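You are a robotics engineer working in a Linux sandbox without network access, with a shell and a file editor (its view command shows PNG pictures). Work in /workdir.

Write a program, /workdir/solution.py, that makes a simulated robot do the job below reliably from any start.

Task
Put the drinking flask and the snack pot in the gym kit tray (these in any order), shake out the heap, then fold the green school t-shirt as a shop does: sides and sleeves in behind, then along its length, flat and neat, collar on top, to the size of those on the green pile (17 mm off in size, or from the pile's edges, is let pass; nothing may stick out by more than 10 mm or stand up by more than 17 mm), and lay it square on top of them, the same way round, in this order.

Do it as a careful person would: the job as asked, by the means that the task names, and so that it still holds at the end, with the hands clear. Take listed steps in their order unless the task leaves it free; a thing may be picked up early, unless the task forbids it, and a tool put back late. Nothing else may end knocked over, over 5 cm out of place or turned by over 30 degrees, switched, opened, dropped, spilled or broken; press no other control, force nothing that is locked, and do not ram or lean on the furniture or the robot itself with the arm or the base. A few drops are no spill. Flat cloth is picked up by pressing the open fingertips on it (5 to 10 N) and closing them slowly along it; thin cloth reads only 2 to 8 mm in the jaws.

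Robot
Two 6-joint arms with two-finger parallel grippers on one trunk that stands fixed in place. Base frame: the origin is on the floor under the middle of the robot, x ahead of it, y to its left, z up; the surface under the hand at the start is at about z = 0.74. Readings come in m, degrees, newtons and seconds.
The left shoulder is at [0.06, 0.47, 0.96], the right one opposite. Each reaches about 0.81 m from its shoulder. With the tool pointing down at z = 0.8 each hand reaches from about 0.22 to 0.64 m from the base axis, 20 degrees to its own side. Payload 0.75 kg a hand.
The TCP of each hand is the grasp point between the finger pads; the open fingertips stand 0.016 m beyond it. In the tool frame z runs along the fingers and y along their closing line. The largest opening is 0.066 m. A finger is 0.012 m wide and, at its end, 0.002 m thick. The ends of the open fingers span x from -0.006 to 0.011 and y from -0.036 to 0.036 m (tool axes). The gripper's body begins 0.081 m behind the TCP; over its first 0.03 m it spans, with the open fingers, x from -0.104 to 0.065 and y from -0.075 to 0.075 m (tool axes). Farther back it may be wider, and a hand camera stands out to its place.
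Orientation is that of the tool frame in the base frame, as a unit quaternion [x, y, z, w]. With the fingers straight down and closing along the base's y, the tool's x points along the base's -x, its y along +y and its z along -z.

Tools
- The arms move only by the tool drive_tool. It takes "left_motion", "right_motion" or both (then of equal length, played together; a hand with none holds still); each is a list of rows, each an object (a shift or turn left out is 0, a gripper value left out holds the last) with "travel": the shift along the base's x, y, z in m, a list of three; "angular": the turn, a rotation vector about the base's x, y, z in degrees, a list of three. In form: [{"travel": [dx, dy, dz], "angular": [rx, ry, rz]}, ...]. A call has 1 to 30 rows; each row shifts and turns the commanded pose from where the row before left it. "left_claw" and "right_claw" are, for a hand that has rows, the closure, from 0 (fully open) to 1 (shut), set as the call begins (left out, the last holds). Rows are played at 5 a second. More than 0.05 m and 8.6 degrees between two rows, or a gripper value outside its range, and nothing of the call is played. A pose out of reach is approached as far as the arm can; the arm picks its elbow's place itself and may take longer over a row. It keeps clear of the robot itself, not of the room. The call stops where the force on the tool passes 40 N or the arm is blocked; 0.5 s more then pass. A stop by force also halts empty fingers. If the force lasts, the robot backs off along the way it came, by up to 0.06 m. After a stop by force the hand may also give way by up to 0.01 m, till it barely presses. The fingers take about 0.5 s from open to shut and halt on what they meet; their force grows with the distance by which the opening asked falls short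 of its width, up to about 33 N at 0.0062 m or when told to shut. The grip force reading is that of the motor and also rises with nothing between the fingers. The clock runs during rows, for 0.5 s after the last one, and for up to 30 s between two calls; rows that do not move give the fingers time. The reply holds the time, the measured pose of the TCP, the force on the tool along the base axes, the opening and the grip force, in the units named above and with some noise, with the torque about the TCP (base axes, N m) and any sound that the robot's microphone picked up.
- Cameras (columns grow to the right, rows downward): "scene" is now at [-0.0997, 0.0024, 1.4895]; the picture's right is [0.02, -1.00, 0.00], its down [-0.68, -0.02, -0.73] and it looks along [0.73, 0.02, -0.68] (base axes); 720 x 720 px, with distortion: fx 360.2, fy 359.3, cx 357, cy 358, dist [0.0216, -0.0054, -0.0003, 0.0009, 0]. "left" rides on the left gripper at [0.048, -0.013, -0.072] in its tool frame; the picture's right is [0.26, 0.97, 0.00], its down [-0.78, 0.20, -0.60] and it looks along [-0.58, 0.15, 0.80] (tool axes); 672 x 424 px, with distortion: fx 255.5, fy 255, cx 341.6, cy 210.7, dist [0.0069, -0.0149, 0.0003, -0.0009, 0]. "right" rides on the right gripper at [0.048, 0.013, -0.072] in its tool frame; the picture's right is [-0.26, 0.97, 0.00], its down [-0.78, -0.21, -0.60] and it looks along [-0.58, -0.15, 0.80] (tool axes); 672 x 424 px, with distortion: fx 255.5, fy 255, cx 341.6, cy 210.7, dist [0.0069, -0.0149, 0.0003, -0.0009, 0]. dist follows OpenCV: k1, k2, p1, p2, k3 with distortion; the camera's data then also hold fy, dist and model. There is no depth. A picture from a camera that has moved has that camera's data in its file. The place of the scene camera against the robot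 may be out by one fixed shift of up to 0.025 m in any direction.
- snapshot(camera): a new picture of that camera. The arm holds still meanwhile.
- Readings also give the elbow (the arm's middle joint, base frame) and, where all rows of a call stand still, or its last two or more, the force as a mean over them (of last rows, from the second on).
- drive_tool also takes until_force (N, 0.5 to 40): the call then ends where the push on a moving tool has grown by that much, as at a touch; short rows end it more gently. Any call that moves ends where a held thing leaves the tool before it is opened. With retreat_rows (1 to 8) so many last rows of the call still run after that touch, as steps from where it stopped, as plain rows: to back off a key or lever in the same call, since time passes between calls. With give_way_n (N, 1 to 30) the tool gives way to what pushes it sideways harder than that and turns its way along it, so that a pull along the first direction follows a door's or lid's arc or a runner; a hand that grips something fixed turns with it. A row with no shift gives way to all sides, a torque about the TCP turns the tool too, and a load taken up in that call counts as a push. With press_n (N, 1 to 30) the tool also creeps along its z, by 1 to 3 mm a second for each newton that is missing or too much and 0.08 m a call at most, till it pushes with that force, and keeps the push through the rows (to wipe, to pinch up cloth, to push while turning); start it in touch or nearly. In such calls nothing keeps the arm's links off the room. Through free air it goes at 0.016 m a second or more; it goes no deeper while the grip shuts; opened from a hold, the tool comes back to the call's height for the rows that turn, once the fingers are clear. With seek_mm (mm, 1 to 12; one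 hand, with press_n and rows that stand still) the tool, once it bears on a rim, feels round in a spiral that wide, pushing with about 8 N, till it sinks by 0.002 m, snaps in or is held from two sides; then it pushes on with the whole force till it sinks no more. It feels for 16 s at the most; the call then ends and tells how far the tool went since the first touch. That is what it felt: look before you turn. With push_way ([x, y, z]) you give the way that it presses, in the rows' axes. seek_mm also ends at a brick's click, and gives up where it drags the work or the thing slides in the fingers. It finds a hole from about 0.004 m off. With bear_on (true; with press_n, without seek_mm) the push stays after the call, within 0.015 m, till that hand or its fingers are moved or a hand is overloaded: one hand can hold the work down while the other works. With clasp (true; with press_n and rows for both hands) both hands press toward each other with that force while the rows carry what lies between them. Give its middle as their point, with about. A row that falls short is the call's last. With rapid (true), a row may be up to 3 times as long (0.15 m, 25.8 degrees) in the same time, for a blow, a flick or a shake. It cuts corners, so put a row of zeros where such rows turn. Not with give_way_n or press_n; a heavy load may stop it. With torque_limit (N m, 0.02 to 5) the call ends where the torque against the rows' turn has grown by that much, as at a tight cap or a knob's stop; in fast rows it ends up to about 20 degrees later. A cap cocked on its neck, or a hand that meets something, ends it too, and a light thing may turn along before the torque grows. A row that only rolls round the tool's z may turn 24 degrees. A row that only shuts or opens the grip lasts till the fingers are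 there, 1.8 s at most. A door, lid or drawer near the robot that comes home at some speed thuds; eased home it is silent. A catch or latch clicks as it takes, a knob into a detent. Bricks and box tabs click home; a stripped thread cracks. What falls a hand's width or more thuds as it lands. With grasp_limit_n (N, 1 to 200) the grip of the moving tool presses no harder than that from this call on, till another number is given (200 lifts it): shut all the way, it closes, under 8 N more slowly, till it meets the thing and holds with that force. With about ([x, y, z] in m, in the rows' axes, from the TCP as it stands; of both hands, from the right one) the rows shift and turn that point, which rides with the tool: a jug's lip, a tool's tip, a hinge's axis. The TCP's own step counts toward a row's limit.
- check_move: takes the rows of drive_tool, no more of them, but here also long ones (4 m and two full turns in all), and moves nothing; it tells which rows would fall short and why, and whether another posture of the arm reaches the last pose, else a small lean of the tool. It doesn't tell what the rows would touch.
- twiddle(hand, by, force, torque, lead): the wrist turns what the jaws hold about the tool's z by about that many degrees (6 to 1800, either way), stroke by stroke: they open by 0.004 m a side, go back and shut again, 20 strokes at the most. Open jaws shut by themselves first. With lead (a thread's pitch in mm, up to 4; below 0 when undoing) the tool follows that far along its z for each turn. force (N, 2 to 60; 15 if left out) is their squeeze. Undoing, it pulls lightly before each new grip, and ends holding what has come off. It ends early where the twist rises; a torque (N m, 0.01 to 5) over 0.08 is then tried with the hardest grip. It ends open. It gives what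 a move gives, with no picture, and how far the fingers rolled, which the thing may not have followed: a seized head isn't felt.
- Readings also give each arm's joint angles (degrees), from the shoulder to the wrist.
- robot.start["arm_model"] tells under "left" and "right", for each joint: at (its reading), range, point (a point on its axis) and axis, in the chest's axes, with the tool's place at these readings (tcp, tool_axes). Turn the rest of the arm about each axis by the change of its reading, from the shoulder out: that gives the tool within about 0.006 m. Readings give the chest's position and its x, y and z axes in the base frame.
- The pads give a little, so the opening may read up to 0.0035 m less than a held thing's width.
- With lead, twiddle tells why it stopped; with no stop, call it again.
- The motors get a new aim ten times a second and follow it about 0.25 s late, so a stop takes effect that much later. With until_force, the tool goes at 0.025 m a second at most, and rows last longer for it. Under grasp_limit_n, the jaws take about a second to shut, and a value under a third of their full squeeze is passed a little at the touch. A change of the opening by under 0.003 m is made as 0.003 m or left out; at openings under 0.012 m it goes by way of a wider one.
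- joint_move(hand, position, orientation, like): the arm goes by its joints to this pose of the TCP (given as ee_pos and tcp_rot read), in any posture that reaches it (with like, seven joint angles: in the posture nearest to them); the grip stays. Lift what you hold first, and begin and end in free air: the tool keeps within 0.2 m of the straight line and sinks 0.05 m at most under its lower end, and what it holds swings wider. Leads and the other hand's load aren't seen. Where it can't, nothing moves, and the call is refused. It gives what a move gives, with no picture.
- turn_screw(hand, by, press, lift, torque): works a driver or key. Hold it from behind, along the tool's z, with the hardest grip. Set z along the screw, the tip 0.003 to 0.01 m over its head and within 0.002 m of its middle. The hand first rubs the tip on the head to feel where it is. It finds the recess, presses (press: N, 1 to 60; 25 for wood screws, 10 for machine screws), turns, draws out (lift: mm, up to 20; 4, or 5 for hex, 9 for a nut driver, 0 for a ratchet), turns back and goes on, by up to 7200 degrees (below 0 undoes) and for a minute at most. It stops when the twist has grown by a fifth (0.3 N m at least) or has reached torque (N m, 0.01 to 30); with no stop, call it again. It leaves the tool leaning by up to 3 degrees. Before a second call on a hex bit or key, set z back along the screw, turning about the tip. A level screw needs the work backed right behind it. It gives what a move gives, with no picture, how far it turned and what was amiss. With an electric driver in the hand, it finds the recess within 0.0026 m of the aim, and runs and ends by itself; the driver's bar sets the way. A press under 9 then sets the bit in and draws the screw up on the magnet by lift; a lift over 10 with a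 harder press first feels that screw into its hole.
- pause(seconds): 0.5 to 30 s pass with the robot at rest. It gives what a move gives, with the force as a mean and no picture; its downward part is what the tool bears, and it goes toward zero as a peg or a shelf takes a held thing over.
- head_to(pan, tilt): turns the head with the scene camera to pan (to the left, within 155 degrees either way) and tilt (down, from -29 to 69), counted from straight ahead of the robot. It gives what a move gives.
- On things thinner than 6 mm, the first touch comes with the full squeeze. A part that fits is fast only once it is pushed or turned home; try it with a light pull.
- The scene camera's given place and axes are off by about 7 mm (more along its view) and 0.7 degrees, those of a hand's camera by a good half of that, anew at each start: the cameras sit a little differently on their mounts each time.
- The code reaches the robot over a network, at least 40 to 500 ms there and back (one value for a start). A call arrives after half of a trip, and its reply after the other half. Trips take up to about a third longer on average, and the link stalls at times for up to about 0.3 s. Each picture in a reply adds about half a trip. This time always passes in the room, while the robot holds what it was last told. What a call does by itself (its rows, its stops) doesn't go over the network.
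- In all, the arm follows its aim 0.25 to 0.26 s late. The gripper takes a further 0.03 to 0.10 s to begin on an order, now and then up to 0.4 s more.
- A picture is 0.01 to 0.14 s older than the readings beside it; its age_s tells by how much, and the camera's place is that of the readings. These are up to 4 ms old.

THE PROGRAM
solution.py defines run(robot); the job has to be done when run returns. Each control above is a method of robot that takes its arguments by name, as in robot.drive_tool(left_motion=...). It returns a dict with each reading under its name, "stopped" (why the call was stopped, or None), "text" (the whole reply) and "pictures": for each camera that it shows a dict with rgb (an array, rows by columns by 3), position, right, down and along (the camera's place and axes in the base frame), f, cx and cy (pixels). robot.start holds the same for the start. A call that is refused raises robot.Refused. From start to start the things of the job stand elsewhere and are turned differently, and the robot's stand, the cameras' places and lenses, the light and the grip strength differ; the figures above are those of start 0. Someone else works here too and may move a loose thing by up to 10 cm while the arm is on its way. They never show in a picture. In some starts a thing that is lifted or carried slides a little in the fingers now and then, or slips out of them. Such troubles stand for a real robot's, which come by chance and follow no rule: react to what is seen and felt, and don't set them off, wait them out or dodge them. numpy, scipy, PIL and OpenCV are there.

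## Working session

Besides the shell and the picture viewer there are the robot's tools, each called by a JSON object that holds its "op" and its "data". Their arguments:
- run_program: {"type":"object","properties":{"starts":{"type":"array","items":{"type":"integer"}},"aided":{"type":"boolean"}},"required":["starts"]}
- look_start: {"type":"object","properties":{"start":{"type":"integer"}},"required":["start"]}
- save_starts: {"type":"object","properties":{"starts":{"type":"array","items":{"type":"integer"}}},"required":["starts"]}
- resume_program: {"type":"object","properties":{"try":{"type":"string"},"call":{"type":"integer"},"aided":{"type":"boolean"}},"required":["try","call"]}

Start 0 reads:
clock: 0.0
left_ee_pos: [0.3481, 0.0531, 1.0108]
left_tcp_rot: [0.003, 1.0, 0.007, -0.005]
left_contact_force: [0.2, -0.3, 1.3]
left_moment: [0.02, 0.01, 0.0]
left_width: 0.0661
left_finger_force: 0.1
left_joint angles: [55.4, 32.6, 0.0, 51.7, 0.0, 96.7, 55.0]
left_elbow: [0.1799, 0.2959, 1.181]
right_ee_pos: [0.4301, -0.4016, 1.0322]
right_tcp_rot: [-0.001, 1.0, -0.002, -0.007]
right_contact_force: [-0.1, -0.3, 0.3]
right_moment: [0.04, -0.01, -0.02]
right_width: 0.0661
right_finger_force: 0.1
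right_joint angles: [10.5, 4.0, 0.0, 90.5, -0.1, 86.4, 10.4]
right_elbow: [0.1389, -0.4549, 1.2552]
chest position: [0.0001, 0.0001, 0.9599]
chest axes: [[1.0, 0.0, 0.0], [0.0, 1.0, 0.0], [0.0, 0.0, 1.0]]
head pan, tilt: [1.3, 42.9]
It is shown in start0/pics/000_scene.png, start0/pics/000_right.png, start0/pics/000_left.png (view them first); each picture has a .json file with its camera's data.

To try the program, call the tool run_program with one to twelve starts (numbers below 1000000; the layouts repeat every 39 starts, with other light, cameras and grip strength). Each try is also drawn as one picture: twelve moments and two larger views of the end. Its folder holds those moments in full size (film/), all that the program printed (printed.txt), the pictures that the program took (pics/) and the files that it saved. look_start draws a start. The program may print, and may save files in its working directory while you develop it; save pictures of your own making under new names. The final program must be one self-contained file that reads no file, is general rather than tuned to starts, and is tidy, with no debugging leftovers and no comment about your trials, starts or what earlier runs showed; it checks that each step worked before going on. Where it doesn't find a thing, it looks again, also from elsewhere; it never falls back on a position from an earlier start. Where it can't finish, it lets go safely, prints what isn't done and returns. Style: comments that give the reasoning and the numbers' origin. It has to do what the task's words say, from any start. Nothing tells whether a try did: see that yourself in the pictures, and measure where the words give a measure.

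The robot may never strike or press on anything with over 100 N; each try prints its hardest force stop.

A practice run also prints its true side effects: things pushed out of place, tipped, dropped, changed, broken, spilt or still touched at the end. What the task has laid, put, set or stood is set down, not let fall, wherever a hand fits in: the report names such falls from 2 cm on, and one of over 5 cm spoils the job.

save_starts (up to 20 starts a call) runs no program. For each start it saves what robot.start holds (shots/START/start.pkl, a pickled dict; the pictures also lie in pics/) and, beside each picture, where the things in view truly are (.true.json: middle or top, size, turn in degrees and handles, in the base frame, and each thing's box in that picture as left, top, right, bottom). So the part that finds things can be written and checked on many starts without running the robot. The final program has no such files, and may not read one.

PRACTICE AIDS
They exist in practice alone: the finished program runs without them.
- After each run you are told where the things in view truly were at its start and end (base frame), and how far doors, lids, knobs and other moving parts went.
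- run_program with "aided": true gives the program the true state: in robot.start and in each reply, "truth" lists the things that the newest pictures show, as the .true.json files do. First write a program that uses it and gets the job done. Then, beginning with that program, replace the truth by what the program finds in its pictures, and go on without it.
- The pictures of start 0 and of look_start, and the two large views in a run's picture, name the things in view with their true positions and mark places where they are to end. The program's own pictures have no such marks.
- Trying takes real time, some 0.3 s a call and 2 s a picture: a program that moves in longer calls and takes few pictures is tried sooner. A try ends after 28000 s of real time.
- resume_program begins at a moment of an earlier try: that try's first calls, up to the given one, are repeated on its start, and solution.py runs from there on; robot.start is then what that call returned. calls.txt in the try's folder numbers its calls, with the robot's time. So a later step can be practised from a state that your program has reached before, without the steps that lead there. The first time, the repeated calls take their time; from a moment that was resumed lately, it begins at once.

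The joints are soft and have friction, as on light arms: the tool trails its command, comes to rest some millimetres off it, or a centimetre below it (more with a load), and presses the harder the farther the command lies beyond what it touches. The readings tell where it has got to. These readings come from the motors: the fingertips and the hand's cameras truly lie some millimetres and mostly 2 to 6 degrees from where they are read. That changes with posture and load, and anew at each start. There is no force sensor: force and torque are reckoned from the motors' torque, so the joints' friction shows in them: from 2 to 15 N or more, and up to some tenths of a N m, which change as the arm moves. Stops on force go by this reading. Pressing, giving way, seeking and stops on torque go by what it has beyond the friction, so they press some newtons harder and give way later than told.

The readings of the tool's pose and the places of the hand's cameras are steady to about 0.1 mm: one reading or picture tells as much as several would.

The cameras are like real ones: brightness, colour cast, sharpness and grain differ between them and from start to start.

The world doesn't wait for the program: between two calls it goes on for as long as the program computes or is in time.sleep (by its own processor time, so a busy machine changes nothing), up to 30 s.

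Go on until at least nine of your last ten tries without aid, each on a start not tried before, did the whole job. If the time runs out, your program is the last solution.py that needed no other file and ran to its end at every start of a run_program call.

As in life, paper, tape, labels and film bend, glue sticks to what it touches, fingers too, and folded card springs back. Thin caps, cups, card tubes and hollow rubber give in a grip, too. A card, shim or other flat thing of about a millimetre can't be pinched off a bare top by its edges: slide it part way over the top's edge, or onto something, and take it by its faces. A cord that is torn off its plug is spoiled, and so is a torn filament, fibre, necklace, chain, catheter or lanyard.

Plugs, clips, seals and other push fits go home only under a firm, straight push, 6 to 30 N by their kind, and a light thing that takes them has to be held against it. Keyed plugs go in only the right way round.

```bash
cd /workdir; ls -laR . | head -50; cat start0/pics/*.json; nproc; free -g; python3 -V; pip list 2>/dev/null
```

```text
.:
total 16
drwxr-xr-x  4 agent agent 4096 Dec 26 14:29 .
drwxr-xr-x 22 root  root  4096 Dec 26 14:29 ..
drwxr-xr-x  2 agent agent 4096 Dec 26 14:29 pics
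drwxr-xr-x  3 agent agent 4096 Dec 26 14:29 start0

./pics:
total 8
drwxr-xr-x 2 agent agent 4096 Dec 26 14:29 .
drwxr-xr-x 4 agent agent 4096 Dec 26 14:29 ..

./start0:
total 12
drwxr-xr-x 3 agent agent 4096 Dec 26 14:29 .
drwxr-xr-x 4 agent agent 4096 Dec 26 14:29 ..
drwxr-xr-x 2 agent agent 4096 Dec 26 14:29 pics

./start0/pics:
total 1588
drwxr-xr-x 2 agent agent   4096 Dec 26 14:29 .
drwxr-xr-x 3 agent agent   4096 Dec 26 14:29 ..
-rw-r--r-- 1 agent agent    275 Jan  1  1970 000_left.json
-rw-r--r-- 1 agent agent 357436 Jan  1  1970 000_left.png
-rw-r--r-- 1 agent agent    279 Jan  1  1970 000_right.json
-rw-r--r-- 1 agent agent 432241 Jan  1  1970 000_right.png
-rw-r--r-- 1 agent agent    275 Jan  1  1970 000_scene.json
-rw-r--r-- 1 agent agent 809040 Jan  1  1970 000_scene.png
{"position": [0.3003, 0.0395, 1.0842], "right": [-0.2508, 0.9679, 0.0158], "down": [0.7822, 0.193, 0.5925], "along": [0.5704, 0.161, -0.8055], "f": 255.5, "cx": 341.6, "cy": 210.7, "fy": 255.0, "dist": [0.0069, -0.0149, 0.0003, -0.0009, 0], "model": "radial", "age_s": 0.047}{"position": [0.3826, -0.388, 1.1058], "right": [0.2543, 0.9671, -0.0079], "down": [0.7838, -0.2014, 0.5873], "along": [0.5664, -0.1556, -0.8092], "f": 255.5, "cx": 341.6, "cy": 210.7, "fy": 255.0, "dist": [0.0069, -0.0149, 0.0003, -0.0009, 0], "model": "radial", "age_s": 0.027}{"position": [-0.0997, 0.0024, 1.4895], "right": [0.0222, -0.9998, 0.0], "down": [-0.68, -0.0151, -0.733], "along": [0.7328, 0.0162, -0.6802], "f": 360.2, "cx": 357.0, "cy": 358.0, "fy": 359.3, "dist": [0.0216, -0.0054, -0.0003, 0.0009, 0], "model": "radial", "age_s": 0.042}2
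               total        used        free      shared  buff/cache   available
Mem:               3           0           3           0           0           3
Swap:              0           0           0
Python 3.13.15
```

View /workdir/start0/pics/000_scene.png

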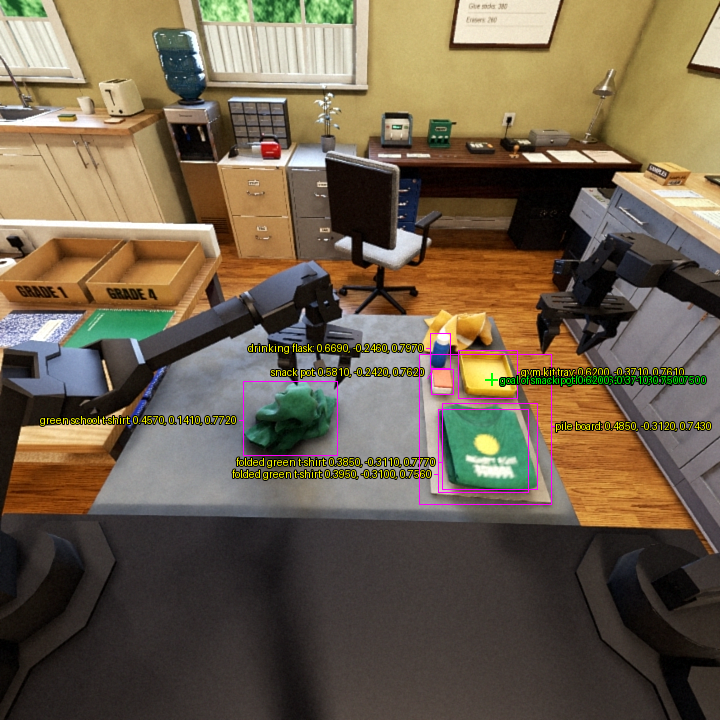

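View /workdir/start0/pics/000_left.png

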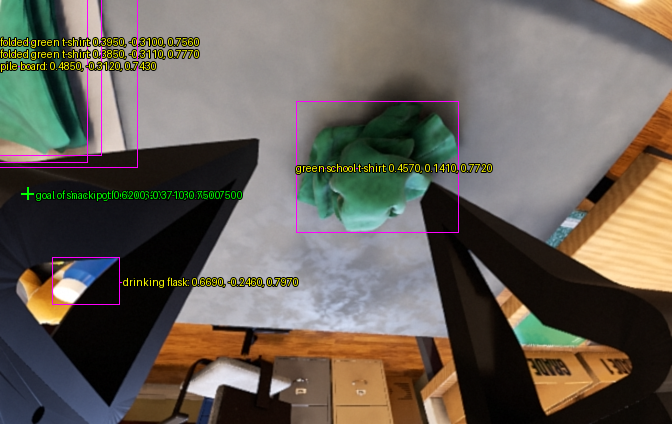

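View /workdir/start0/pics/000_right.png

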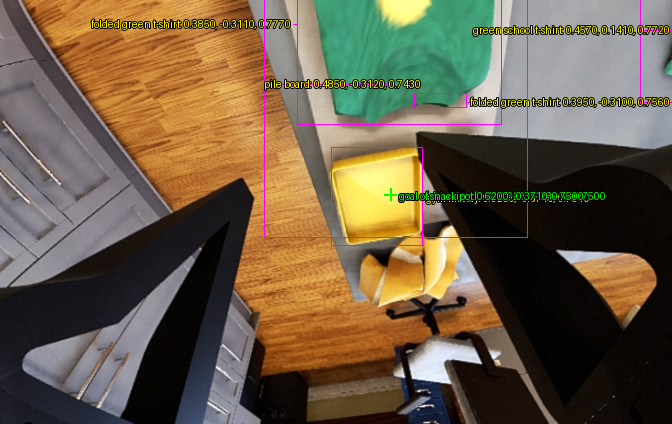

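{"op": "save_starts", "data": {"starts": [0,1,2,3,4,5,6,7,8,9,10,11,12,13,14,15,16,17,18,19]}}

```text
shots/0: start.pkl, pics/000_scene.true.json, pics/000_right.true.json, pics/000_left.true.json
shots/1: start.pkl, pics/000_scene.true.json, pics/000_right.true.json, pics/000_left.true.json
shots/2: start.pkl, pics/000_scene.true.json, pics/000_right.true.json, pics/000_left.true.json
shots/3: start.pkl, pics/000_scene.true.json, pics/000_right.true.json, pics/000_left.true.json
shots/4: start.pkl, pics/000_scene.true.json, pics/000_right.true.json, pics/000_left.true.json
shots/5: start.pkl, pics/000_scene.true.json, pics/000_right.true.json, pics/000_left.true.json
shots/6: start.pkl, pics/000_scene.true.json, pics/000_right.true.json, pics/000_left.true.json
shots/7: start.pkl, pics/000_scene.true.json, pics/000_right.true.json, pics/000_left.true.json
shots/8: start.pkl, pics/000_scene.true.json, pics/000_right.true.json, pics/000_left.true.json
shots/9: start.pkl, pics/000_scene.true.json, pics/000_right.true.json, pics/000_left.true.json
shots/10: start.pkl, pics/000_scene.true.json, pics/000_right.true.json, pics/000_left.true.json
shots/11: start.pkl, pics/000_scene.true.json, pics/000_right.true.json, pics/000_left.true.json
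shots/12: start.pkl, pics/000_scene.true.json, pics/000_right.true.json, pics/000_left.true.json
shots/13: start.pkl, pics/000_scene.true.json, pics/000_right.true.json, pics/000_left.true.json
shots/14: start.pkl, pics/000_scene.true.json, pics/000_right.true.json, pics/000_left.true.json
shots/15: start.pkl, pics/000_scene.true.json, pics/000_right.true.json, pics/000_left.true.json
shots/16: start.pkl, pics/000_scene.true.json, pics/000_right.true.json, pics/000_left.true.json
shots/17: start.pkl, pics/000_scene.true.json, pics/000_right.true.json, pics/000_left.true.json
shots/18: start.pkl, pics/000_scene.true.json, pics/000_right.true.json, pics/000_left.true.json
shots/19: start.pkl, pics/000_scene.true.json, pics/000_right.true.json, pics/000_left.true.json
```

```bash
cd /workdir; ls -R shots/0; cat shots/0/pics/*scene*.true.json; python3 -c "
import pickle,pprint
d=pickle.load(open('shots/0/start.pkl','rb'))
for k,v in d.items():
    if k=='pictures':
        for c,p in v.items(): print(c,{a:(b if a!='rgb' else b.shape) for a,b in p.items()})
    else: print(k,':',v)
"; python3 -c "
import numpy,scipy,cv2,PIL;print(numpy.__version__,scipy.__version__,cv2.__version__,PIL.__version__)
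import matplotlib"; which gcc g++ cc clang
```

```text
shots/0:
pics
start.pkl

shots/0/pics:
000_left.json
000_left.png
000_left.true.json
000_right.json
000_right.png
000_right.true.json
000_scene.json
000_scene.png
000_scene.true.json
{"time_s": 0.0, "things": [{"name": "drinking flask", "centre": [0.669, -0.246, 0.797], "size": [0.044, 0.044, 0.103], "yaw": -93.0, "tilt": 0, "foot_top_z": [0.746, 0.849], "box": [430, 333, 450, 368]}, {"name": "gym tray", "top": [0.62, -0.371, 0.75], "size": [0.124, 0.144], "yaw": -93.0}, {"name": "snack pot", "centre": [0.581, -0.242, 0.762], "size": [0.05, 0.064, 0.033], "yaw": -93.0, "tilt": 0, "foot_top_z": [0.746, 0.779], "box": [431, 369, 453, 394]}, {"name": "green school t-shirt", "centre": [0.457, 0.141, 0.772], "corners": [[0.358, 0.185, 0.742], [0.528, 0.041, 0.744], [0.558, 0.09, 0.744], [0.409, 0.258, 0.748]], "top_z": 0.851, "own_corners": [[0.536, 0.145, 0.741], [0.464, 0.137, 0.741], [0.408, 0.239, 0.741], [0.512, 0.064, 0.741]], "lies_open": 0.21, "neck": [0.373, 0.163, 0.745], "box": [243, 381, 337, 455]}, {"name": "folded green t-shirt", "centre": [0.385, -0.311, 0.777], "size": [0.189, 0.229, 0.021], "yaw": -92.0, "tilt": 0, "foot_top_z": [0.767, 0.788], "box": [442, 403, 537, 489]}, {"name": "folded green t-shirt", "centre": [0.395, -0.31, 0.756], "size": [0.189, 0.229, 0.021], "yaw": -94.0, "tilt": 0, "foot_top_z": [0.744, 0.768], "box": [438, 409, 528, 492]}, {"name": "pile board", "centre": [0.485, -0.312, 0.743], "size": [0.25, 0.44, 0.006], "yaw": -93.0, "tilt": 0, "foot_top_z": [0.74, 0.746], "box": [419, 354, 551, 504]}, {"name": "gym kit tray", "centre": [0.62, -0.371, 0.761], "size": [0.13, 0.15, 0.03], "yaw": -93.0, "tilt": 0, "foot_top_z": [0.746, 0.776], "box": [458, 350, 517, 398]}]}stopped : None
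text : clock: 0.0
left_ee_pos: [0.3481, 0.0531, 1.0108]
left_tcp_rot: [0.003, 1.0, 0.007, -0.005]
left_contact_force: [0.2, -0.3, 1.3]
left_moment: [0.02, 0.01, 0.0]
left_width: 0.0661
left_finger_force: 0.1
left_joint angles: [55.4, 32.6, 0.0, 51.7, 0.0, 96.7, 55.0]
left_elbow: [0.1799, 0.2959, 1.181]
right_ee_pos: [0.4301, -0.4016, 1.0322]
right_tcp_rot: [-0.001, 1.0, -0.002, -0.007]
right_contact_force: [-0.1, -0.3, 0.3]
right_moment: [0.04, -0.01, -0.02]
right_width: 0.0661
right_finger_force: 0.1
right_joint angles: [10.5, 4.0, 0.0, 90.5, -0.1, 86.4, 10.4]
right_elbow: [0.1389, -0.4549, 1.2552]
chest position: [0.0001, 0.0001, 0.9599]
chest axes: [[1.0, 0.0, 0.0], [0.0, 1.0, 0.0], [0.0, 0.0, 1.0]]
head pan, tilt: [1.3, 42.9]
clock : 0.0
left_ee_pos : [0.3481, 0.0531, 1.0108]
left_tcp_rot : [0.003, 1.0, 0.007, -0.005]
left_contact_force : [0.2, -0.3, 1.3]
left_moment : [0.02, 0.01, 0.0]
left_width : 0.0661
left_finger_force : 0.1
left_joint angles : [55.4, 32.6, 0.0, 51.7, 0.0, 96.7, 55.0]
left_elbow : [0.1799, 0.2959, 1.181]
right_ee_pos : [0.4301, -0.4016, 1.0322]
right_tcp_rot : [-0.001, 1.0, -0.002, -0.007]
right_contact_force : [-0.1, -0.3, 0.3]
right_moment : [0.04, -0.01, -0.02]
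right_width : 0.0661
right_finger_force : 0.1
right_joint angles : [10.5, 4.0, 0.0, 90.5, -0.1, 86.4, 10.4]
right_elbow : [0.1389, -0.4549, 1.2552]
chest position : [0.0001, 0.0001, 0.9599]
chest axes : [[1.0, 0.0, 0.0], [0.0, 1.0, 0.0], [0.0, 0.0, 1.0]]
head pan, tilt : [1.3, 42.9]
scene {'position': array([-0.0997,  0.0024,  1.4895]), 'right': array([ 0.0222, -0.9998,  0.    ]), 'down': array([-0.68  , -0.0151, -0.733 ]), 'along': array([ 0.7328,  0.0162, -0.6802]), 'f': 360.2, 'cx': 357.0, 'cy': 358.0, 'fy': 359.3, 'dist': array([ 0.0216, -0.0054, -0.0003,  0.0009,  0.    ]), 'model': 'radial', 'age_s': 0.042, 'rgb': (720, 720, 3)}
right {'position': array([ 0.3826, -0.388 ,  1.1058]), 'right': array([ 0.2543,  0.9671, -0.0079]), 'down': array([ 0.7838, -0.2014,  0.5873]), 'along': array([ 0.5664, -0.1556, -0.8092]), 'f': 255.5, 'cx': 341.6, 'cy': 210.7, 'fy': 255.0, 'dist': array([ 0.0069, -0.0149,  0.0003, -0.0009,  0.    ]), 'model': 'radial', 'age_s': 0.027, 'rgb': (424, 672, 3)}
left {'position': array([0.3003, 0.0395, 1.0842]), 'right': array([-0.2508,  0.9679,  0.0158]), 'down': array([0.7822, 0.193 , 0.5925]), 'along': array([ 0.5704,  0.161 , -0.8055]), 'f': 255.5, 'cx': 341.6, 'cy': 210.7, 'fy': 255.0, 'dist': array([ 0.0069, -0.0149,  0.0003, -0.0009,  0.    ]), 'model': 'radial', 'age_s': 0.047, 'rgb': (424, 672, 3)}
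arm_model : {'left': {'at': [55.35, 32.59, 0.0, 51.74, 0.01, 96.71, 54.99], 'range': [[-175.0, 175.0], [-104.0, 70.0], [0.0, 0.0], [2.0, 178.0], [-175.0, 175.0], [-105.0, 126.0], [-175.0, 175.0]], 'point': [[0.06, 0.47, -0.048], [0.06, 0.47, 0.0], [0.06, 0.47, 0.0], [0.1804, 0.2958, 0.2207], [0.2935, 0.1321, 0.2405], [0.3501, 0.0502, 0.2504], [0.349, 0.0517, 0.1456]], 'axis': [[0.0, 0.0, -1.0], [0.8227, 0.5685, 0.0], [0.0, 0.0, 0.0], [0.8227, 0.5685, 0.0], [-0.5657, 0.8187, -0.0989], [0.8227, 0.5685, -0.0002], [0.0104, -0.0148, 0.9998]], 'slides': [False, False, False, False, False, False, False], 'tcp': [0.3481, 0.0532, 0.0507], 'tool_axes': [[-0.9999, 0.0055, 0.0097], [0.0056, 0.9999, 0.0147], [-0.0096, 0.0148, -0.9998]]}, 'right': {'at': [10.49, 3.96, 0.0, 90.49, -0.09, 86.4, 10.39], 'range': [[-175.0, 175.0], [-104.0, 70.0], [0.0, 0.0], [2.0, 178.0], [-175.0, 175.0], [-105.0, 126.0], [-175.0, 175.0]], 'point': [[0.06, -0.47, -0.0481], [0.06, -0.47, 0.0], [0.06, -0.47, 0.0], [0.1388, -0.4554, 0.2952], [0.3349, -0.4191, 0.2796], [0.4329, -0.401, 0.2719], [0.4314, -0.4014, 0.1672]], 'axis': [[0.0, 0.0, 1.0], [-0.182, 0.9833, 0.0], [0.0, 0.0, 0.0], [-0.182, 0.9833, 0.0], [0.9803, 0.1815, -0.0776], [-0.1821, 0.9833, -0.0015], [-0.0143, -0.0042, -0.9999]], 'slides': [False, False, False, False, False, False, False], 'tcp': [0.4301, -0.4018, 0.0722], 'tool_axes': [[-0.9999, -0.001, 0.0135], [-0.0011, 1.0, -0.0042], [-0.0135, -0.0042, -0.9999]]}}
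2.3.5 1.16.1 4.12.0 12.3.0Traceback (most recent call last):
  File "<string>", line 3, in <module>
    import matplotlib
ModuleNotFoundError: No module named 'matplotlib'
which: no gcc in (/usr/local/sbin:/usr/local/bin:/usr/sbin:/usr/bin:/sbin:/bin)
which: no g++ in (/usr/local/sbin:/usr/local/bin:/usr/sbin:/usr/bin:/sbin:/bin)
which: no cc in (/usr/local/sbin:/usr/local/bin:/usr/sbin:/usr/bin:/sbin:/bin)
which: no clang in (/usr/local/sbin:/usr/local/bin:/usr/sbin:/usr/bin:/sbin:/bin)
```

{"op": "save_starts", "data": {"starts": [20,21,22,23,24,25,26,27,28,29,30,31,32,33,34,35,36,37,38]}}

```text
shots/20: start.pkl, pics/000_scene.true.json, pics/000_right.true.json, pics/000_left.true.json
shots/21: start.pkl, pics/000_scene.true.json, pics/000_right.true.json, pics/000_left.true.json
shots/22: start.pkl, pics/000_scene.true.json, pics/000_right.true.json, pics/000_left.true.json
shots/23: start.pkl, pics/000_scene.true.json, pics/000_right.true.json, pics/000_left.true.json
shots/24: start.pkl, pics/000_scene.true.json, pics/000_right.true.json, pics/000_left.true.json
shots/25: start.pkl, pics/000_scene.true.json, pics/000_right.true.json, pics/000_left.true.json
shots/26: start.pkl, pics/000_scene.true.json, pics/000_right.true.json, pics/000_left.true.json
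shots/27: start.pkl, pics/000_scene.true.json, pics/000_right.true.json, pics/000_left.true.json
shots/28: start.pkl, pics/000_scene.true.json, pics/000_right.true.json, pics/000_left.true.json
shots/29: start.pkl, pics/000_scene.true.json, pics/000_right.true.json, pics/000_left.true.json
shots/30: start.pkl, pics/000_scene.true.json, pics/000_right.true.json, pics/000_left.true.json
shots/31: start.pkl, pics/000_scene.true.json, pics/000_right.true.json, pics/000_left.true.json
shots/32: start.pkl, pics/000_scene.true.json, pics/000_right.true.json, pics/000_left.true.json
shots/33: start.pkl, pics/000_scene.true.json, pics/000_right.true.json, pics/000_left.true.json
shots/34: start.pkl, pics/000_scene.true.json, pics/000_right.true.json, pics/000_left.true.json
shots/35: start.pkl, pics/000_scene.true.json, pics/000_right.true.json, pics/000_left.true.json
shots/36: start.pkl, pics/000_scene.true.json, pics/000_right.true.json, pics/000_left.true.json
shots/37: start.pkl, pics/000_scene.true.json, pics/000_right.true.json, pics/000_left.true.json
shots/38: start.pkl, pics/000_scene.true.json, pics/000_right.true.json, pics/000_left.true.json
```

```bash
cd /workdir; python3 -c "
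import json,pickle,numpy as np
from PIL import Image
for s in range(39):
    t=json.load(open(f'shots/{s}/pics/000_scene.true.json'))['things']
    d=pickle.load(open(f'shots/{s}/start.pkl','rb'))
    o=[]
    for x in t:
        n=x['name']
        if n=='gym tray': continue
        if n=='green school t-shirt': o.append('heap %s'%x['centre'][:2]); continue
        o.append('%s %s %s'%(n[:5],x.get('centre'),x.get('yaw')))
    print(s,d['head pan, tilt'],' | '.join(o))
ims=[Image.open(f'shots/{s}/pics/000_scene.png').crop((60,250,660,560)) for s in range(39)]
for k in range(2):
    W=Image.new('RGB',(600*3,310*4))
    for i,im in enumerate(ims[k*12:k*12+12]): W.paste(im,(600*(i%3),310*(i//3)))
    W.save(f'/tmp/m{k}.png')
"
```

```text
0 [1.3, 42.9] drink [0.669, -0.246, 0.797] -93.0 | snack [0.581, -0.242, 0.762] -93.0 | heap [0.457, 0.141] | folde [0.385, -0.311, 0.777] -92.0 | folde [0.395, -0.31, 0.756] -94.0 | pile  [0.485, -0.312, 0.743] -93.0 | gym k [0.62, -0.371, 0.761] -93.0
1 [-2.6, 45.5] drink [0.671, -0.233, 0.797] -92.0 | snack [0.583, -0.231, 0.762] -92.0 | heap [0.46, 0.163] | folde [0.389, -0.305, 0.777] -90.0 | folde [0.399, -0.302, 0.756] -93.0 | pile  [0.489, -0.303, 0.743] -92.0 | gym k [0.625, -0.359, 0.761] -92.0
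2 [-2.3, 46.1] drink [0.648, -0.246, 0.797] -90.0 | snack [0.56, -0.246, 0.762] -90.0 | heap [0.46, 0.163] | folde [0.368, -0.325, 0.777] -89.0 | folde [0.378, -0.321, 0.756] -91.0 | pile  [0.468, -0.321, 0.743] -90.0
3 [-8.4, 54.9] drink [0.649, -0.241, 0.797] -89.0 | snack [0.561, -0.242, 0.762] -89.0 | heap [0.46, 0.137] | folde [0.37, -0.325, 0.777] -88.0 | folde [0.38, -0.32, 0.756] -90.0 | pile  [0.47, -0.319, 0.743] -89.0 | gym k [0.609, -0.368, 0.761] -89.0
4 [-4.2, 58.3] drink [0.646, -0.21, 0.797] -85.0 | snack [0.558, -0.217, 0.762] -85.0 | heap [0.463, 0.159] | folde [0.373, -0.312, 0.777] -84.0 | folde [0.385, -0.304, 0.756] -87.0 | pile  [0.473, -0.299, 0.743] -85.0
5 [-6.9, 41.8] drink [0.65, -0.225, 0.797] -90.0 | snack [0.562, -0.225, 0.762] -90.0 | heap [0.457, 0.141] | folde [0.37, -0.305, 0.777] -89.0 | folde [0.38, -0.3, 0.756] -91.0 | pile  [0.47, -0.3, 0.743] -90.0 | gym k [0.608, -0.352, 0.761] -90.0
6 [-2.1, 60.1] drink [0.672, -0.24, 0.797] -90.0 | snack [0.584, -0.24, 0.762] -90.0 | heap [0.463, 0.159] | folde [0.392, -0.32, 0.777] -89.0 | folde [0.402, -0.316, 0.756] -91.0 | pile  [0.492, -0.315, 0.743] -90.0 | gym k [0.63, -0.367, 0.761] -90.0
7 [-1.3, 51.7] drink [0.66, -0.222, 0.797] -91.0 | snack [0.572, -0.22, 0.762] -91.0 | heap [0.46, 0.163] | folde [0.378, -0.295, 0.777] -90.0 | folde [0.388, -0.293, 0.756] -93.0 | pile  [0.478, -0.293, 0.743] -91.0 | gym k [0.615, -0.348, 0.761] -91.0
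8 [3.2, 40.3] drink [0.653, -0.213, 0.797] -86.0 | snack [0.566, -0.219, 0.762] -86.0 | heap [0.46, 0.137] | folde [0.379, -0.311, 0.777] -85.0 | folde [0.391, -0.304, 0.756] -87.0 | pile  [0.479, -0.3, 0.743] -86.0 | gym k [0.62, -0.342, 0.761] -86.0
9 [-6.2, 50.7] drink [0.648, -0.226, 0.797] -88.0 | snack [0.56, -0.23, 0.762] -88.0 | heap [0.46, 0.137] | folde [0.372, -0.317, 0.777] -86.0 | folde [0.383, -0.311, 0.756] -89.0 | pile  [0.471, -0.308, 0.743] -88.0 | gym k [0.611, -0.355, 0.761] -88.0
10 [-5.7, 48.4] drink [0.659, -0.239, 0.797] -89.0 | snack [0.571, -0.241, 0.762] -89.0 | heap [0.457, 0.141] | folde [0.381, -0.325, 0.777] -87.0 | folde [0.392, -0.32, 0.756] -90.0 | pile  [0.481, -0.318, 0.743] -89.0
11 [2.0, 38.3] drink [0.662, -0.244, 0.797] -93.0 | snack [0.574, -0.239, 0.762] -93.0 | heap [0.46, 0.163]
12 [0.5, 37.7] drink [0.653, -0.214, 0.797] -89.0 | snack [0.565, -0.216, 0.762] -89.0 | heap [0.457, 0.141] | folde [0.375, -0.3, 0.777] -87.0 | folde [0.386, -0.295, 0.756] -90.0 | pile  [0.475, -0.293, 0.743] -89.0
13 [-3.8, 42.7] drink [0.649, -0.222, 0.797] -88.0 | snack [0.561, -0.226, 0.762] -88.0 | heap [0.457, 0.141] | folde [0.372, -0.314, 0.777] -86.0 | folde [0.384, -0.307, 0.756] -89.0 | pile  [0.472, -0.305, 0.743] -88.0 | gym k [0.612, -0.351, 0.761] -88.0
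14 [-9.8, 48.0] drink [0.65, -0.221, 0.797] -88.0 | snack [0.562, -0.224, 0.762] -88.0 | heap [0.46, 0.137] | folde [0.373, -0.311, 0.777] -87.0 | folde [0.385, -0.305, 0.756] -89.0 | pile  [0.473, -0.302, 0.743] -88.0
15 [1.3, 39.0] drink [0.649, -0.215, 0.797] -90.0 | snack [0.561, -0.216, 0.762] -90.0 | heap [0.46, 0.137] | folde [0.37, -0.297, 0.777] -88.0 | folde [0.38, -0.293, 0.756] -91.0 | pile  [0.47, -0.292, 0.743] -90.0 | gym k [0.608, -0.343, 0.761] -90.0
16 [-4.8, 49.7] drink [0.667, -0.238, 0.797] -91.0 | snack [0.579, -0.237, 0.762] -91.0 | heap [0.463, 0.159] | folde [0.385, -0.314, 0.777] -90.0 | folde [0.395, -0.311, 0.756] -92.0 | pile  [0.486, -0.311, 0.743] -91.0
17 [-7.3, 39.2] drink [0.659, -0.239, 0.797] -88.0 | snack [0.571, -0.242, 0.762] -88.0 | heap [0.46, 0.137] | folde [0.383, -0.329, 0.777] -87.0 | folde [0.395, -0.323, 0.756] -89.0 | pile  [0.483, -0.321, 0.743] -88.0 | gym k [0.622, -0.367, 0.761] -88.0 | strip [0.816, -0.339, 0.764] None
18 [-8.6, 46.6] drink [0.667, -0.233, 0.797] -91.0 | snack [0.579, -0.232, 0.762] -91.0 | heap [0.46, 0.137] | folde [0.385, -0.307, 0.777] -90.0 | folde [0.395, -0.305, 0.756] -93.0 | pile  [0.485, -0.305, 0.743] -91.0 | gym k [0.622, -0.36, 0.761] -91.0
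19 [-8.0, 45.7] drink [0.649, -0.21, 0.797] -86.0 | snack [0.561, -0.216, 0.762] -86.0 | heap [0.463, 0.159] | folde [0.375, -0.309, 0.777] -85.0 | folde [0.387, -0.301, 0.756] -87.0 | pile  [0.475, -0.297, 0.743] -86.0
20 [-10.5, 45.3] drink [0.656, -0.238, 0.797] -90.0 | snack [0.568, -0.237, 0.762] -90.0 | heap [0.463, 0.159] | folde [0.376, -0.316, 0.777] -89.0 | folde [0.386, -0.313, 0.756] -92.0 | pile  [0.476, -0.312, 0.743] -90.0 | gym k [0.614, -0.365, 0.761] -90.0
21 [-8.7, 50.1] drink [0.654, -0.232, 0.797] -87.0 | snack [0.566, -0.236, 0.762] -87.0 | heap [0.457, 0.141] | folde [0.378, -0.325, 0.777] -86.0 | folde [0.391, -0.319, 0.756] -89.0 | pile  [0.478, -0.316, 0.743] -87.0 | gym k [0.618, -0.361, 0.761] -87.0
22 [-5.9, 58.0] drink [0.654, -0.249, 0.797] -96.0 | snack [0.567, -0.24, 0.762] -96.0 | heap [0.46, 0.137] | folde [0.367, -0.299, 0.777] -95.0 | folde [0.377, -0.3, 0.756] -97.0 | pile  [0.467, -0.305, 0.743] -96.0 | gym k [0.599, -0.371, 0.761] -96.0
23 [-2.0, 46.3] drink [0.67, -0.241, 0.797] -93.0 | snack [0.582, -0.236, 0.762] -93.0 | heap [0.46, 0.163] | folde [0.387, -0.307, 0.777] -92.0 | folde [0.397, -0.305, 0.756] -94.0 | pile  [0.487, -0.307, 0.743] -93.0 | gym k [0.622, -0.365, 0.761] -93.0
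24 [-12.3, 45.4] drink [0.656, -0.233, 0.797] -88.0 | snack [0.568, -0.236, 0.762] -88.0 | heap [0.46, 0.163] | folde [0.379, -0.323, 0.777] -87.0 | folde [0.391, -0.317, 0.756] -89.0 | pile  [0.479, -0.315, 0.743] -88.0
25 [-5.5, 53.1] drink [0.66, -0.23, 0.797] -89.0 | snack [0.572, -0.231, 0.762] -89.0 | heap [0.463, 0.159] | folde [0.381, -0.314, 0.777] -88.0 | folde [0.391, -0.309, 0.756] -90.0 | pile  [0.481, -0.308, 0.743] -89.0 | gym k [0.62, -0.357, 0.761] -89.0
26 [-4.6, 49.3] drink [0.659, -0.213, 0.797] -88.0 | snack [0.571, -0.217, 0.762] -88.0 | heap [0.457, 0.141] | folde [0.382, -0.304, 0.777] -86.0 | folde [0.394, -0.298, 0.756] -89.0 | pile  [0.482, -0.296, 0.743] -88.0 | gym k [0.622, -0.342, 0.761] -88.0
27 [-0.1, 41.3] drink [0.671, -0.224, 0.797] -91.0 | snack [0.583, -0.223, 0.762] -91.0 | heap [0.457, 0.141] | folde [0.39, -0.301, 0.777] -89.0 | folde [0.4, -0.297, 0.756] -92.0 | pile  [0.49, -0.297, 0.743] -91.0 | gym k [0.628, -0.351, 0.761] -91.0
28 [1.0, 52.4] drink [0.667, -0.251, 0.797] -94.0 | snack [0.579, -0.245, 0.762] -94.0 | heap [0.463, 0.159] | folde [0.382, -0.311, 0.777] -93.0 | folde [0.392, -0.311, 0.756] -95.0 | pile  [0.482, -0.313, 0.743] -94.0
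29 [0.6, 46.8] drink [0.653, -0.224, 0.797] -88.0 | snack [0.565, -0.227, 0.762] -88.0 | heap [0.457, 0.141] | folde [0.376, -0.313, 0.777] -87.0 | folde [0.388, -0.307, 0.756] -89.0 | pile  [0.476, -0.305, 0.743] -88.0 | gym k [0.616, -0.352, 0.761] -88.0 | strip [0.816, -0.339, 0.764] None
30 [-0.3, 47.8] drink [0.654, -0.227, 0.797] -92.0 | snack [0.566, -0.225, 0.762] -92.0 | heap [0.46, 0.163] | folde [0.372, -0.298, 0.777] -91.0 | folde [0.382, -0.296, 0.756] -93.0 | pile  [0.472, -0.297, 0.743] -92.0 | gym k [0.608, -0.353, 0.761] -92.0 | strip [0.817, -0.339, 0.764] None
31 [0.2, 44.1] drink [0.65, -0.219, 0.797] -87.0 | snack [0.562, -0.224, 0.762] -87.0 | heap [0.457, 0.141] | folde [0.374, -0.314, 0.777] -86.0 | folde [0.386, -0.307, 0.756] -88.0 | pile  [0.474, -0.304, 0.743] -87.0
32 [-7.0, 37.8] drink [0.657, -0.247, 0.797] -93.0 | snack [0.569, -0.242, 0.762] -93.0 | heap [0.457, 0.141] | folde [0.373, -0.312, 0.777] -92.0 | folde [0.383, -0.311, 0.756] -94.0 | pile  [0.473, -0.313, 0.743] -93.0 | gym k [0.609, -0.372, 0.761] -93.0
33 [-1.7, 40.9] drink [0.663, -0.223, 0.797] -90.0 | snack [0.575, -0.222, 0.762] -90.0 | heap [0.463, 0.159] | folde [0.382, -0.3, 0.777] -89.0 | folde [0.392, -0.297, 0.756] -92.0 | pile  [0.483, -0.296, 0.743] -90.0 | gym k [0.62, -0.349, 0.761] -90.0
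34 [-5.6, 55.3] drink [0.647, -0.221, 0.797] -89.0 | snack [0.559, -0.223, 0.762] -89.0 | heap [0.457, 0.141] | folde [0.369, -0.308, 0.777] -87.0 | pile  [0.469, -0.3, 0.743] -89.0 | folde [0.38, -0.302, 0.756] -90.0 | gym k [0.608, -0.349, 0.761] -89.0 | strip [0.817, -0.339, 0.764] None
35 [-0.6, 47.0] drink [0.65, -0.21, 0.797] -85.0 | snack [0.562, -0.217, 0.762] -85.0 | heap [0.46, 0.163] | folde [0.377, -0.312, 0.777] -84.0 | folde [0.389, -0.304, 0.756] -87.0 | pile  [0.477, -0.299, 0.743] -85.0 | gym k [0.618, -0.34, 0.761] -85.0
36 [-4.3, 38.5] drink [0.647, -0.213, 0.797] -88.0 | snack [0.559, -0.215, 0.762] -88.0 | heap [0.463, 0.159] | folde [0.369, -0.301, 0.777] -87.0 | folde [0.381, -0.295, 0.756] -90.0 | pile  [0.469, -0.293, 0.743] -88.0 | gym k [0.609, -0.341, 0.761] -88.0
37 [-6.7, 46.1] drink [0.65, -0.249, 0.797] -89.0 | snack [0.562, -0.25, 0.762] -89.0 | heap [0.457, 0.141] | folde [0.371, -0.332, 0.777] -88.0 | folde [0.381, -0.327, 0.756] -91.0 | pile  [0.471, -0.326, 0.743] -89.0 | gym k [0.61, -0.377, 0.761] -89.0
38 [-4.2, 53.9] drink [0.653, -0.228, 0.797] -88.0 | snack [0.565, -0.231, 0.762] -88.0 | heap [0.457, 0.141] | folde [0.375, -0.316, 0.777] -87.0 | folde [0.386, -0.311, 0.756] -90.0 | pile  [0.475, -0.309, 0.743] -88.0 | gym k [0.615, -0.356, 0.761] -88.0
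```

View /tmp/m0.png

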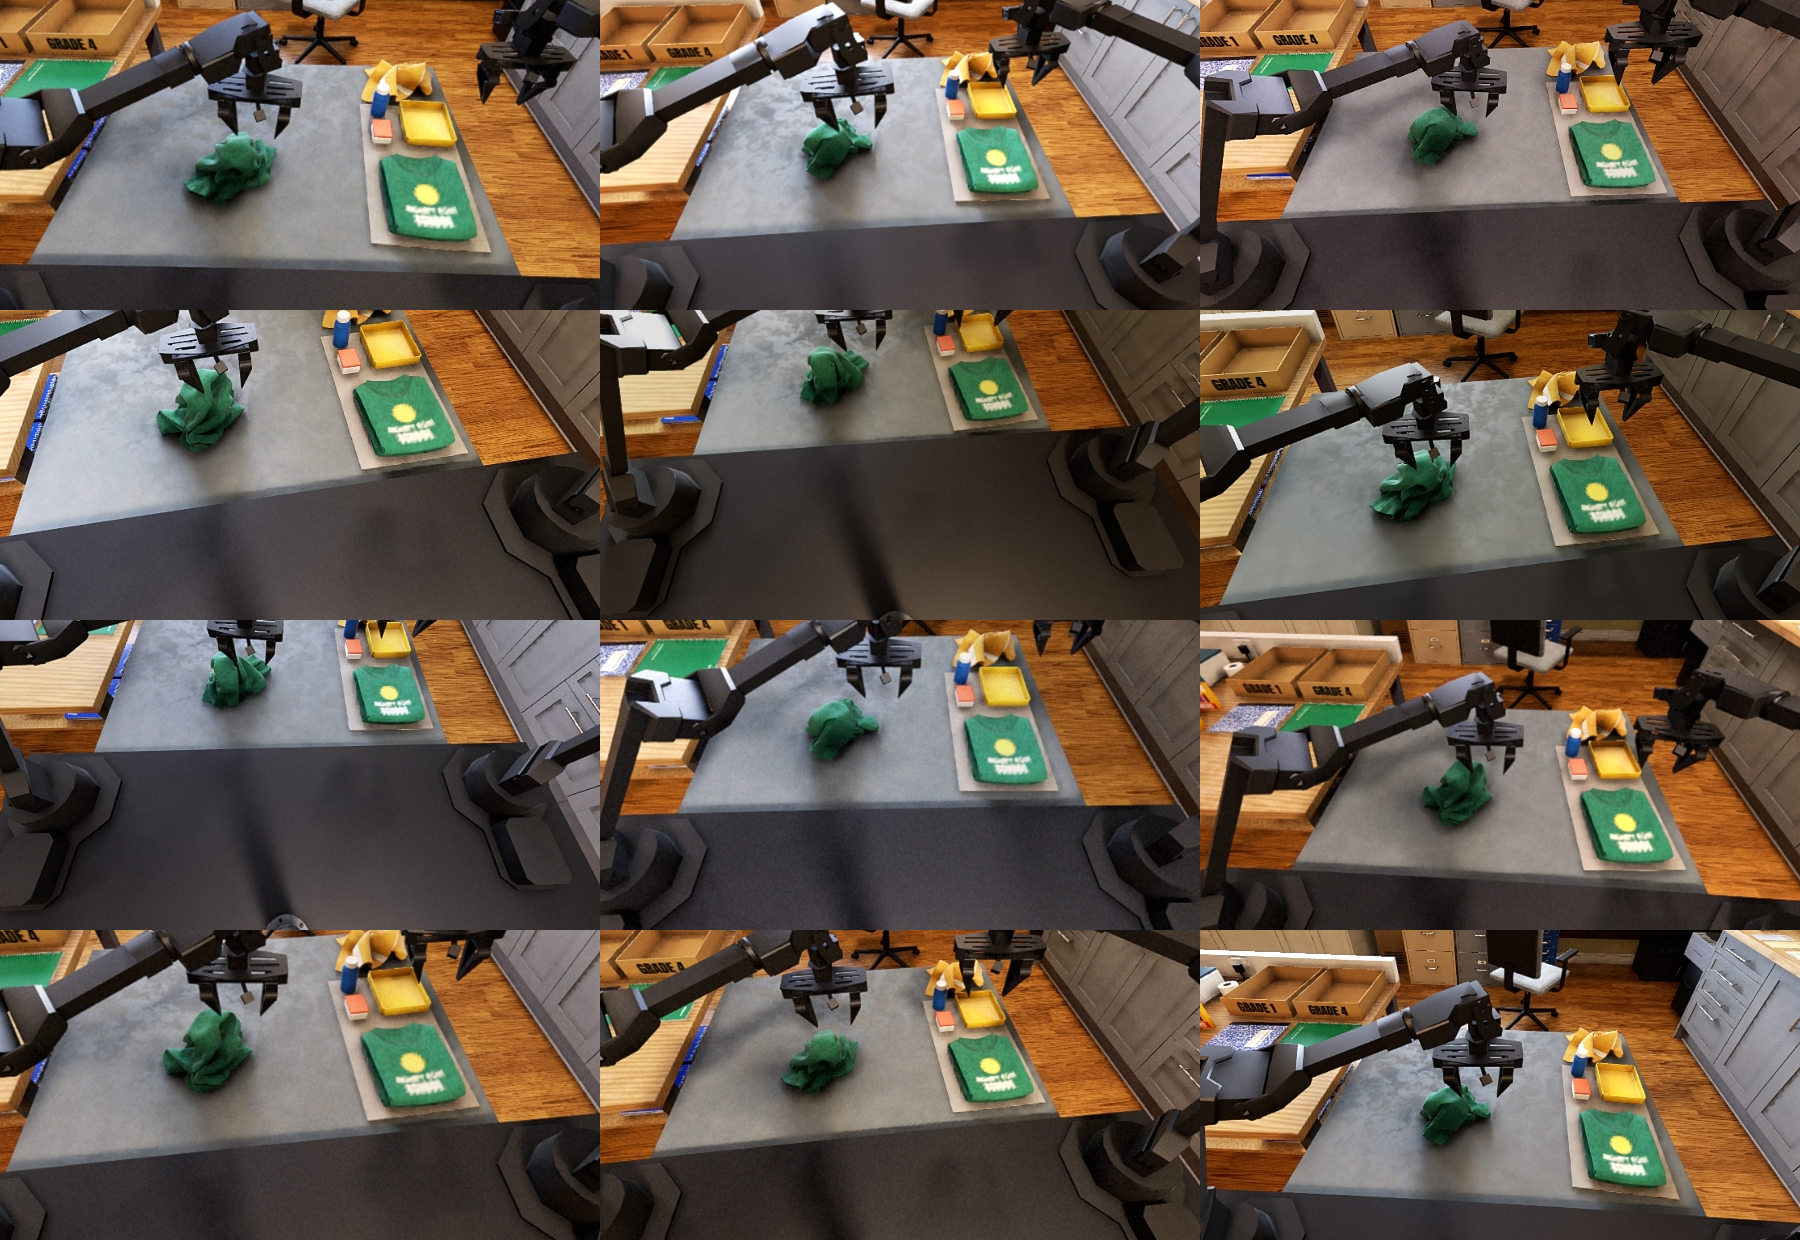

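```bash
cd /workdir; python3 -c "
import json
for s in range(12):
    t=json.load(open(f'shots/{s}/pics/000_scene.true.json'))['things']
    for x in t:
        if x['name']=='green school t-shirt': print(s,x)
        if s==1 and 'fold' in x['name']: print(x)
t=json.load(open(f'shots/17/pics/000_scene.true.json'))['things']
print(t[-1])
import glob
S=set()
for f in glob.glob('shots/*/pics/*true.json'):
    for x in json.load(open(f))['things']: S.add((x['name'],str(x.get('size'))))
for s in sorted(S): print(s)
"
```

```text
0 {'name': 'green school t-shirt', 'centre': [0.457, 0.141, 0.772], 'corners': [[0.358, 0.185, 0.742], [0.528, 0.041, 0.744], [0.558, 0.09, 0.744], [0.409, 0.258, 0.748]], 'top_z': 0.851, 'own_corners': [[0.536, 0.145, 0.741], [0.464, 0.137, 0.741], [0.408, 0.239, 0.741], [0.512, 0.064, 0.741]], 'lies_open': 0.21, 'neck': [0.373, 0.163, 0.745], 'box': [243, 381, 337, 455]}
1 {'name': 'green school t-shirt', 'centre': [0.46, 0.163, 0.774], 'corners': [[0.356, 0.172, 0.747], [0.466, 0.044, 0.751], [0.566, 0.135, 0.742], [0.461, 0.257, 0.747]], 'top_z': 0.857, 'own_corners': [[0.467, 0.207, 0.741], [0.487, 0.157, 0.742], [0.469, 0.048, 0.741], [0.402, 0.203, 0.741]], 'lies_open': 0.18, 'neck': [0.459, 0.133, 0.796], 'box': [261, 368, 333, 430]}
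{'name': 'folded green t-shirt', 'centre': [0.389, -0.305, 0.777], 'size': [0.189, 0.229, 0.021], 'yaw': -90.0, 'tilt': 0, 'foot_top_z': [0.767, 0.788], 'box': [417, 376, 499, 442]}
{'name': 'folded green t-shirt', 'centre': [0.399, -0.302, 0.756], 'size': [0.189, 0.229, 0.021], 'yaw': -93.0, 'tilt': 0, 'foot_top_z': [0.744, 0.768], 'box': [416, 383, 492, 444]}
2 {'name': 'green school t-shirt', 'centre': [0.46, 0.163, 0.774], 'corners': [[0.356, 0.172, 0.747], [0.466, 0.043, 0.751], [0.566, 0.135, 0.742], [0.461, 0.256, 0.747]], 'top_z': 0.857, 'own_corners': [[0.467, 0.207, 0.741], [0.487, 0.157, 0.742], [0.469, 0.047, 0.741], [0.402, 0.203, 0.741]], 'lies_open': 0.18, 'neck': [0.459, 0.133, 0.796], 'box': [267, 356, 338, 415]}
3 {'name': 'green school t-shirt', 'centre': [0.46, 0.137, 0.774], 'corners': [[0.354, 0.165, 0.742], [0.459, 0.044, 0.747], [0.564, 0.128, 0.747], [0.454, 0.257, 0.751]], 'top_z': 0.857, 'own_corners': [[0.453, 0.093, 0.741], [0.433, 0.143, 0.742], [0.451, 0.253, 0.741], [0.518, 0.097, 0.741]], 'lies_open': 0.18, 'neck': [0.461, 0.167, 0.796], 'box': [216, 309, 305, 392]}
4 {'name': 'green school t-shirt', 'centre': [0.463, 0.159, 0.772], 'corners': [[0.362, 0.21, 0.744], [0.511, 0.042, 0.748], [0.562, 0.115, 0.742], [0.392, 0.259, 0.744]], 'top_z': 0.851, 'own_corners': [[0.384, 0.155, 0.741], [0.456, 0.163, 0.741], [0.512, 0.061, 0.741], [0.408, 0.236, 0.741]], 'lies_open': 0.2, 'neck': [0.547, 0.137, 0.745], 'box': [259, 286, 329, 345]}
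5 {'name': 'green school t-shirt', 'centre': [0.457, 0.141, 0.772], 'corners': [[0.358, 0.185, 0.742], [0.528, 0.042, 0.744], [0.558, 0.09, 0.744], [0.409, 0.258, 0.748]], 'top_z': 0.851, 'own_corners': [[0.536, 0.146, 0.741], [0.464, 0.137, 0.741], [0.408, 0.239, 0.741], [0.512, 0.064, 0.741]], 'lies_open': 0.21, 'neck': [0.373, 0.163, 0.745], 'box': [229, 389, 316, 463]}
6 {'name': 'green school t-shirt', 'centre': [0.463, 0.159, 0.772], 'corners': [[0.362, 0.21, 0.744], [0.511, 0.042, 0.748], [0.562, 0.115, 0.742], [0.392, 0.259, 0.744]], 'top_z': 0.851, 'own_corners': [[0.384, 0.155, 0.741], [0.456, 0.163, 0.741], [0.512, 0.061, 0.741], [0.408, 0.236, 0.741]], 'lies_open': 0.2, 'neck': [0.547, 0.137, 0.745], 'box': [261, 281, 332, 339]}
7 {'name': 'green school t-shirt', 'centre': [0.46, 0.163, 0.774], 'corners': [[0.356, 0.172, 0.747], [0.466, 0.044, 0.751], [0.566, 0.135, 0.742], [0.461, 0.257, 0.747]], 'top_z': 0.857, 'own_corners': [[0.467, 0.207, 0.741], [0.487, 0.157, 0.742], [0.469, 0.048, 0.741], [0.402, 0.203, 0.741]], 'lies_open': 0.18, 'neck': [0.459, 0.133, 0.796], 'box': [265, 327, 339, 390]}
8 {'name': 'green school t-shirt', 'centre': [0.46, 0.137, 0.774], 'corners': [[0.354, 0.166, 0.742], [0.459, 0.044, 0.747], [0.564, 0.128, 0.747], [0.454, 0.257, 0.751]], 'top_z': 0.857, 'own_corners': [[0.453, 0.093, 0.741], [0.433, 0.143, 0.742], [0.45, 0.253, 0.741], [0.518, 0.097, 0.741]], 'lies_open': 0.18, 'neck': [0.46, 0.167, 0.796], 'box': [282, 390, 353, 457]}
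9 {'name': 'green school t-shirt', 'centre': [0.46, 0.137, 0.774], 'corners': [[0.354, 0.166, 0.742], [0.459, 0.044, 0.747], [0.564, 0.128, 0.747], [0.454, 0.257, 0.751]], 'top_z': 0.857, 'own_corners': [[0.453, 0.093, 0.741], [0.433, 0.143, 0.742], [0.45, 0.253, 0.741], [0.518, 0.097, 0.741]], 'lies_open': 0.18, 'neck': [0.46, 0.167, 0.796], 'box': [222, 328, 313, 414]}
10 {'name': 'green school t-shirt', 'centre': [0.457, 0.141, 0.772], 'corners': [[0.358, 0.185, 0.742], [0.528, 0.041, 0.744], [0.558, 0.09, 0.744], [0.409, 0.258, 0.748]], 'top_z': 0.851, 'own_corners': [[0.536, 0.145, 0.741], [0.464, 0.137, 0.741], [0.408, 0.239, 0.741], [0.512, 0.064, 0.741]], 'lies_open': 0.21, 'neck': [0.373, 0.163, 0.745], 'box': [241, 350, 318, 414]}
11 {'name': 'green school t-shirt', 'centre': [0.46, 0.163, 0.774], 'corners': [[0.356, 0.172, 0.747], [0.466, 0.044, 0.751], [0.566, 0.135, 0.742], [0.461, 0.257, 0.747]], 'top_z': 0.857, 'own_corners': [[0.467, 0.207, 0.741], [0.487, 0.157, 0.742], [0.469, 0.048, 0.741], [0.402, 0.203, 0.741]], 'lies_open': 0.18, 'neck': [0.459, 0.133, 0.796], 'box': [280, 404, 351, 466]}
{'name': 'striped face towel', 'centre': [0.816, -0.339, 0.764], 'corners': [[0.756, -0.422, 0.757], [0.855, -0.449, 0.743], [0.881, -0.231, 0.743], [0.73, -0.205, 0.746]], 'top_z': 0.809, 'own_corners': [[0.881, -0.231, 0.743], [0.812, -0.385, 0.742], [0.855, -0.449, 0.743], [0.73, -0.205, 0.746]], 'lies_open': 0.28, 'box': [383, 331, 441, 369]}
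('drinking flask', '[0.044, 0.044, 0.103]')
('folded green t-shirt', '[0.189, 0.229, 0.021]')
('green school t-shirt', 'None')
('gym kit tray', '[0.13, 0.15, 0.03]')
('gym tray', '[0.124, 0.144]')
('pile board', '[0.25, 0.44, 0.006]')
('snack pot', '[0.05, 0.064, 0.033]')
('striped face towel', 'None')
```

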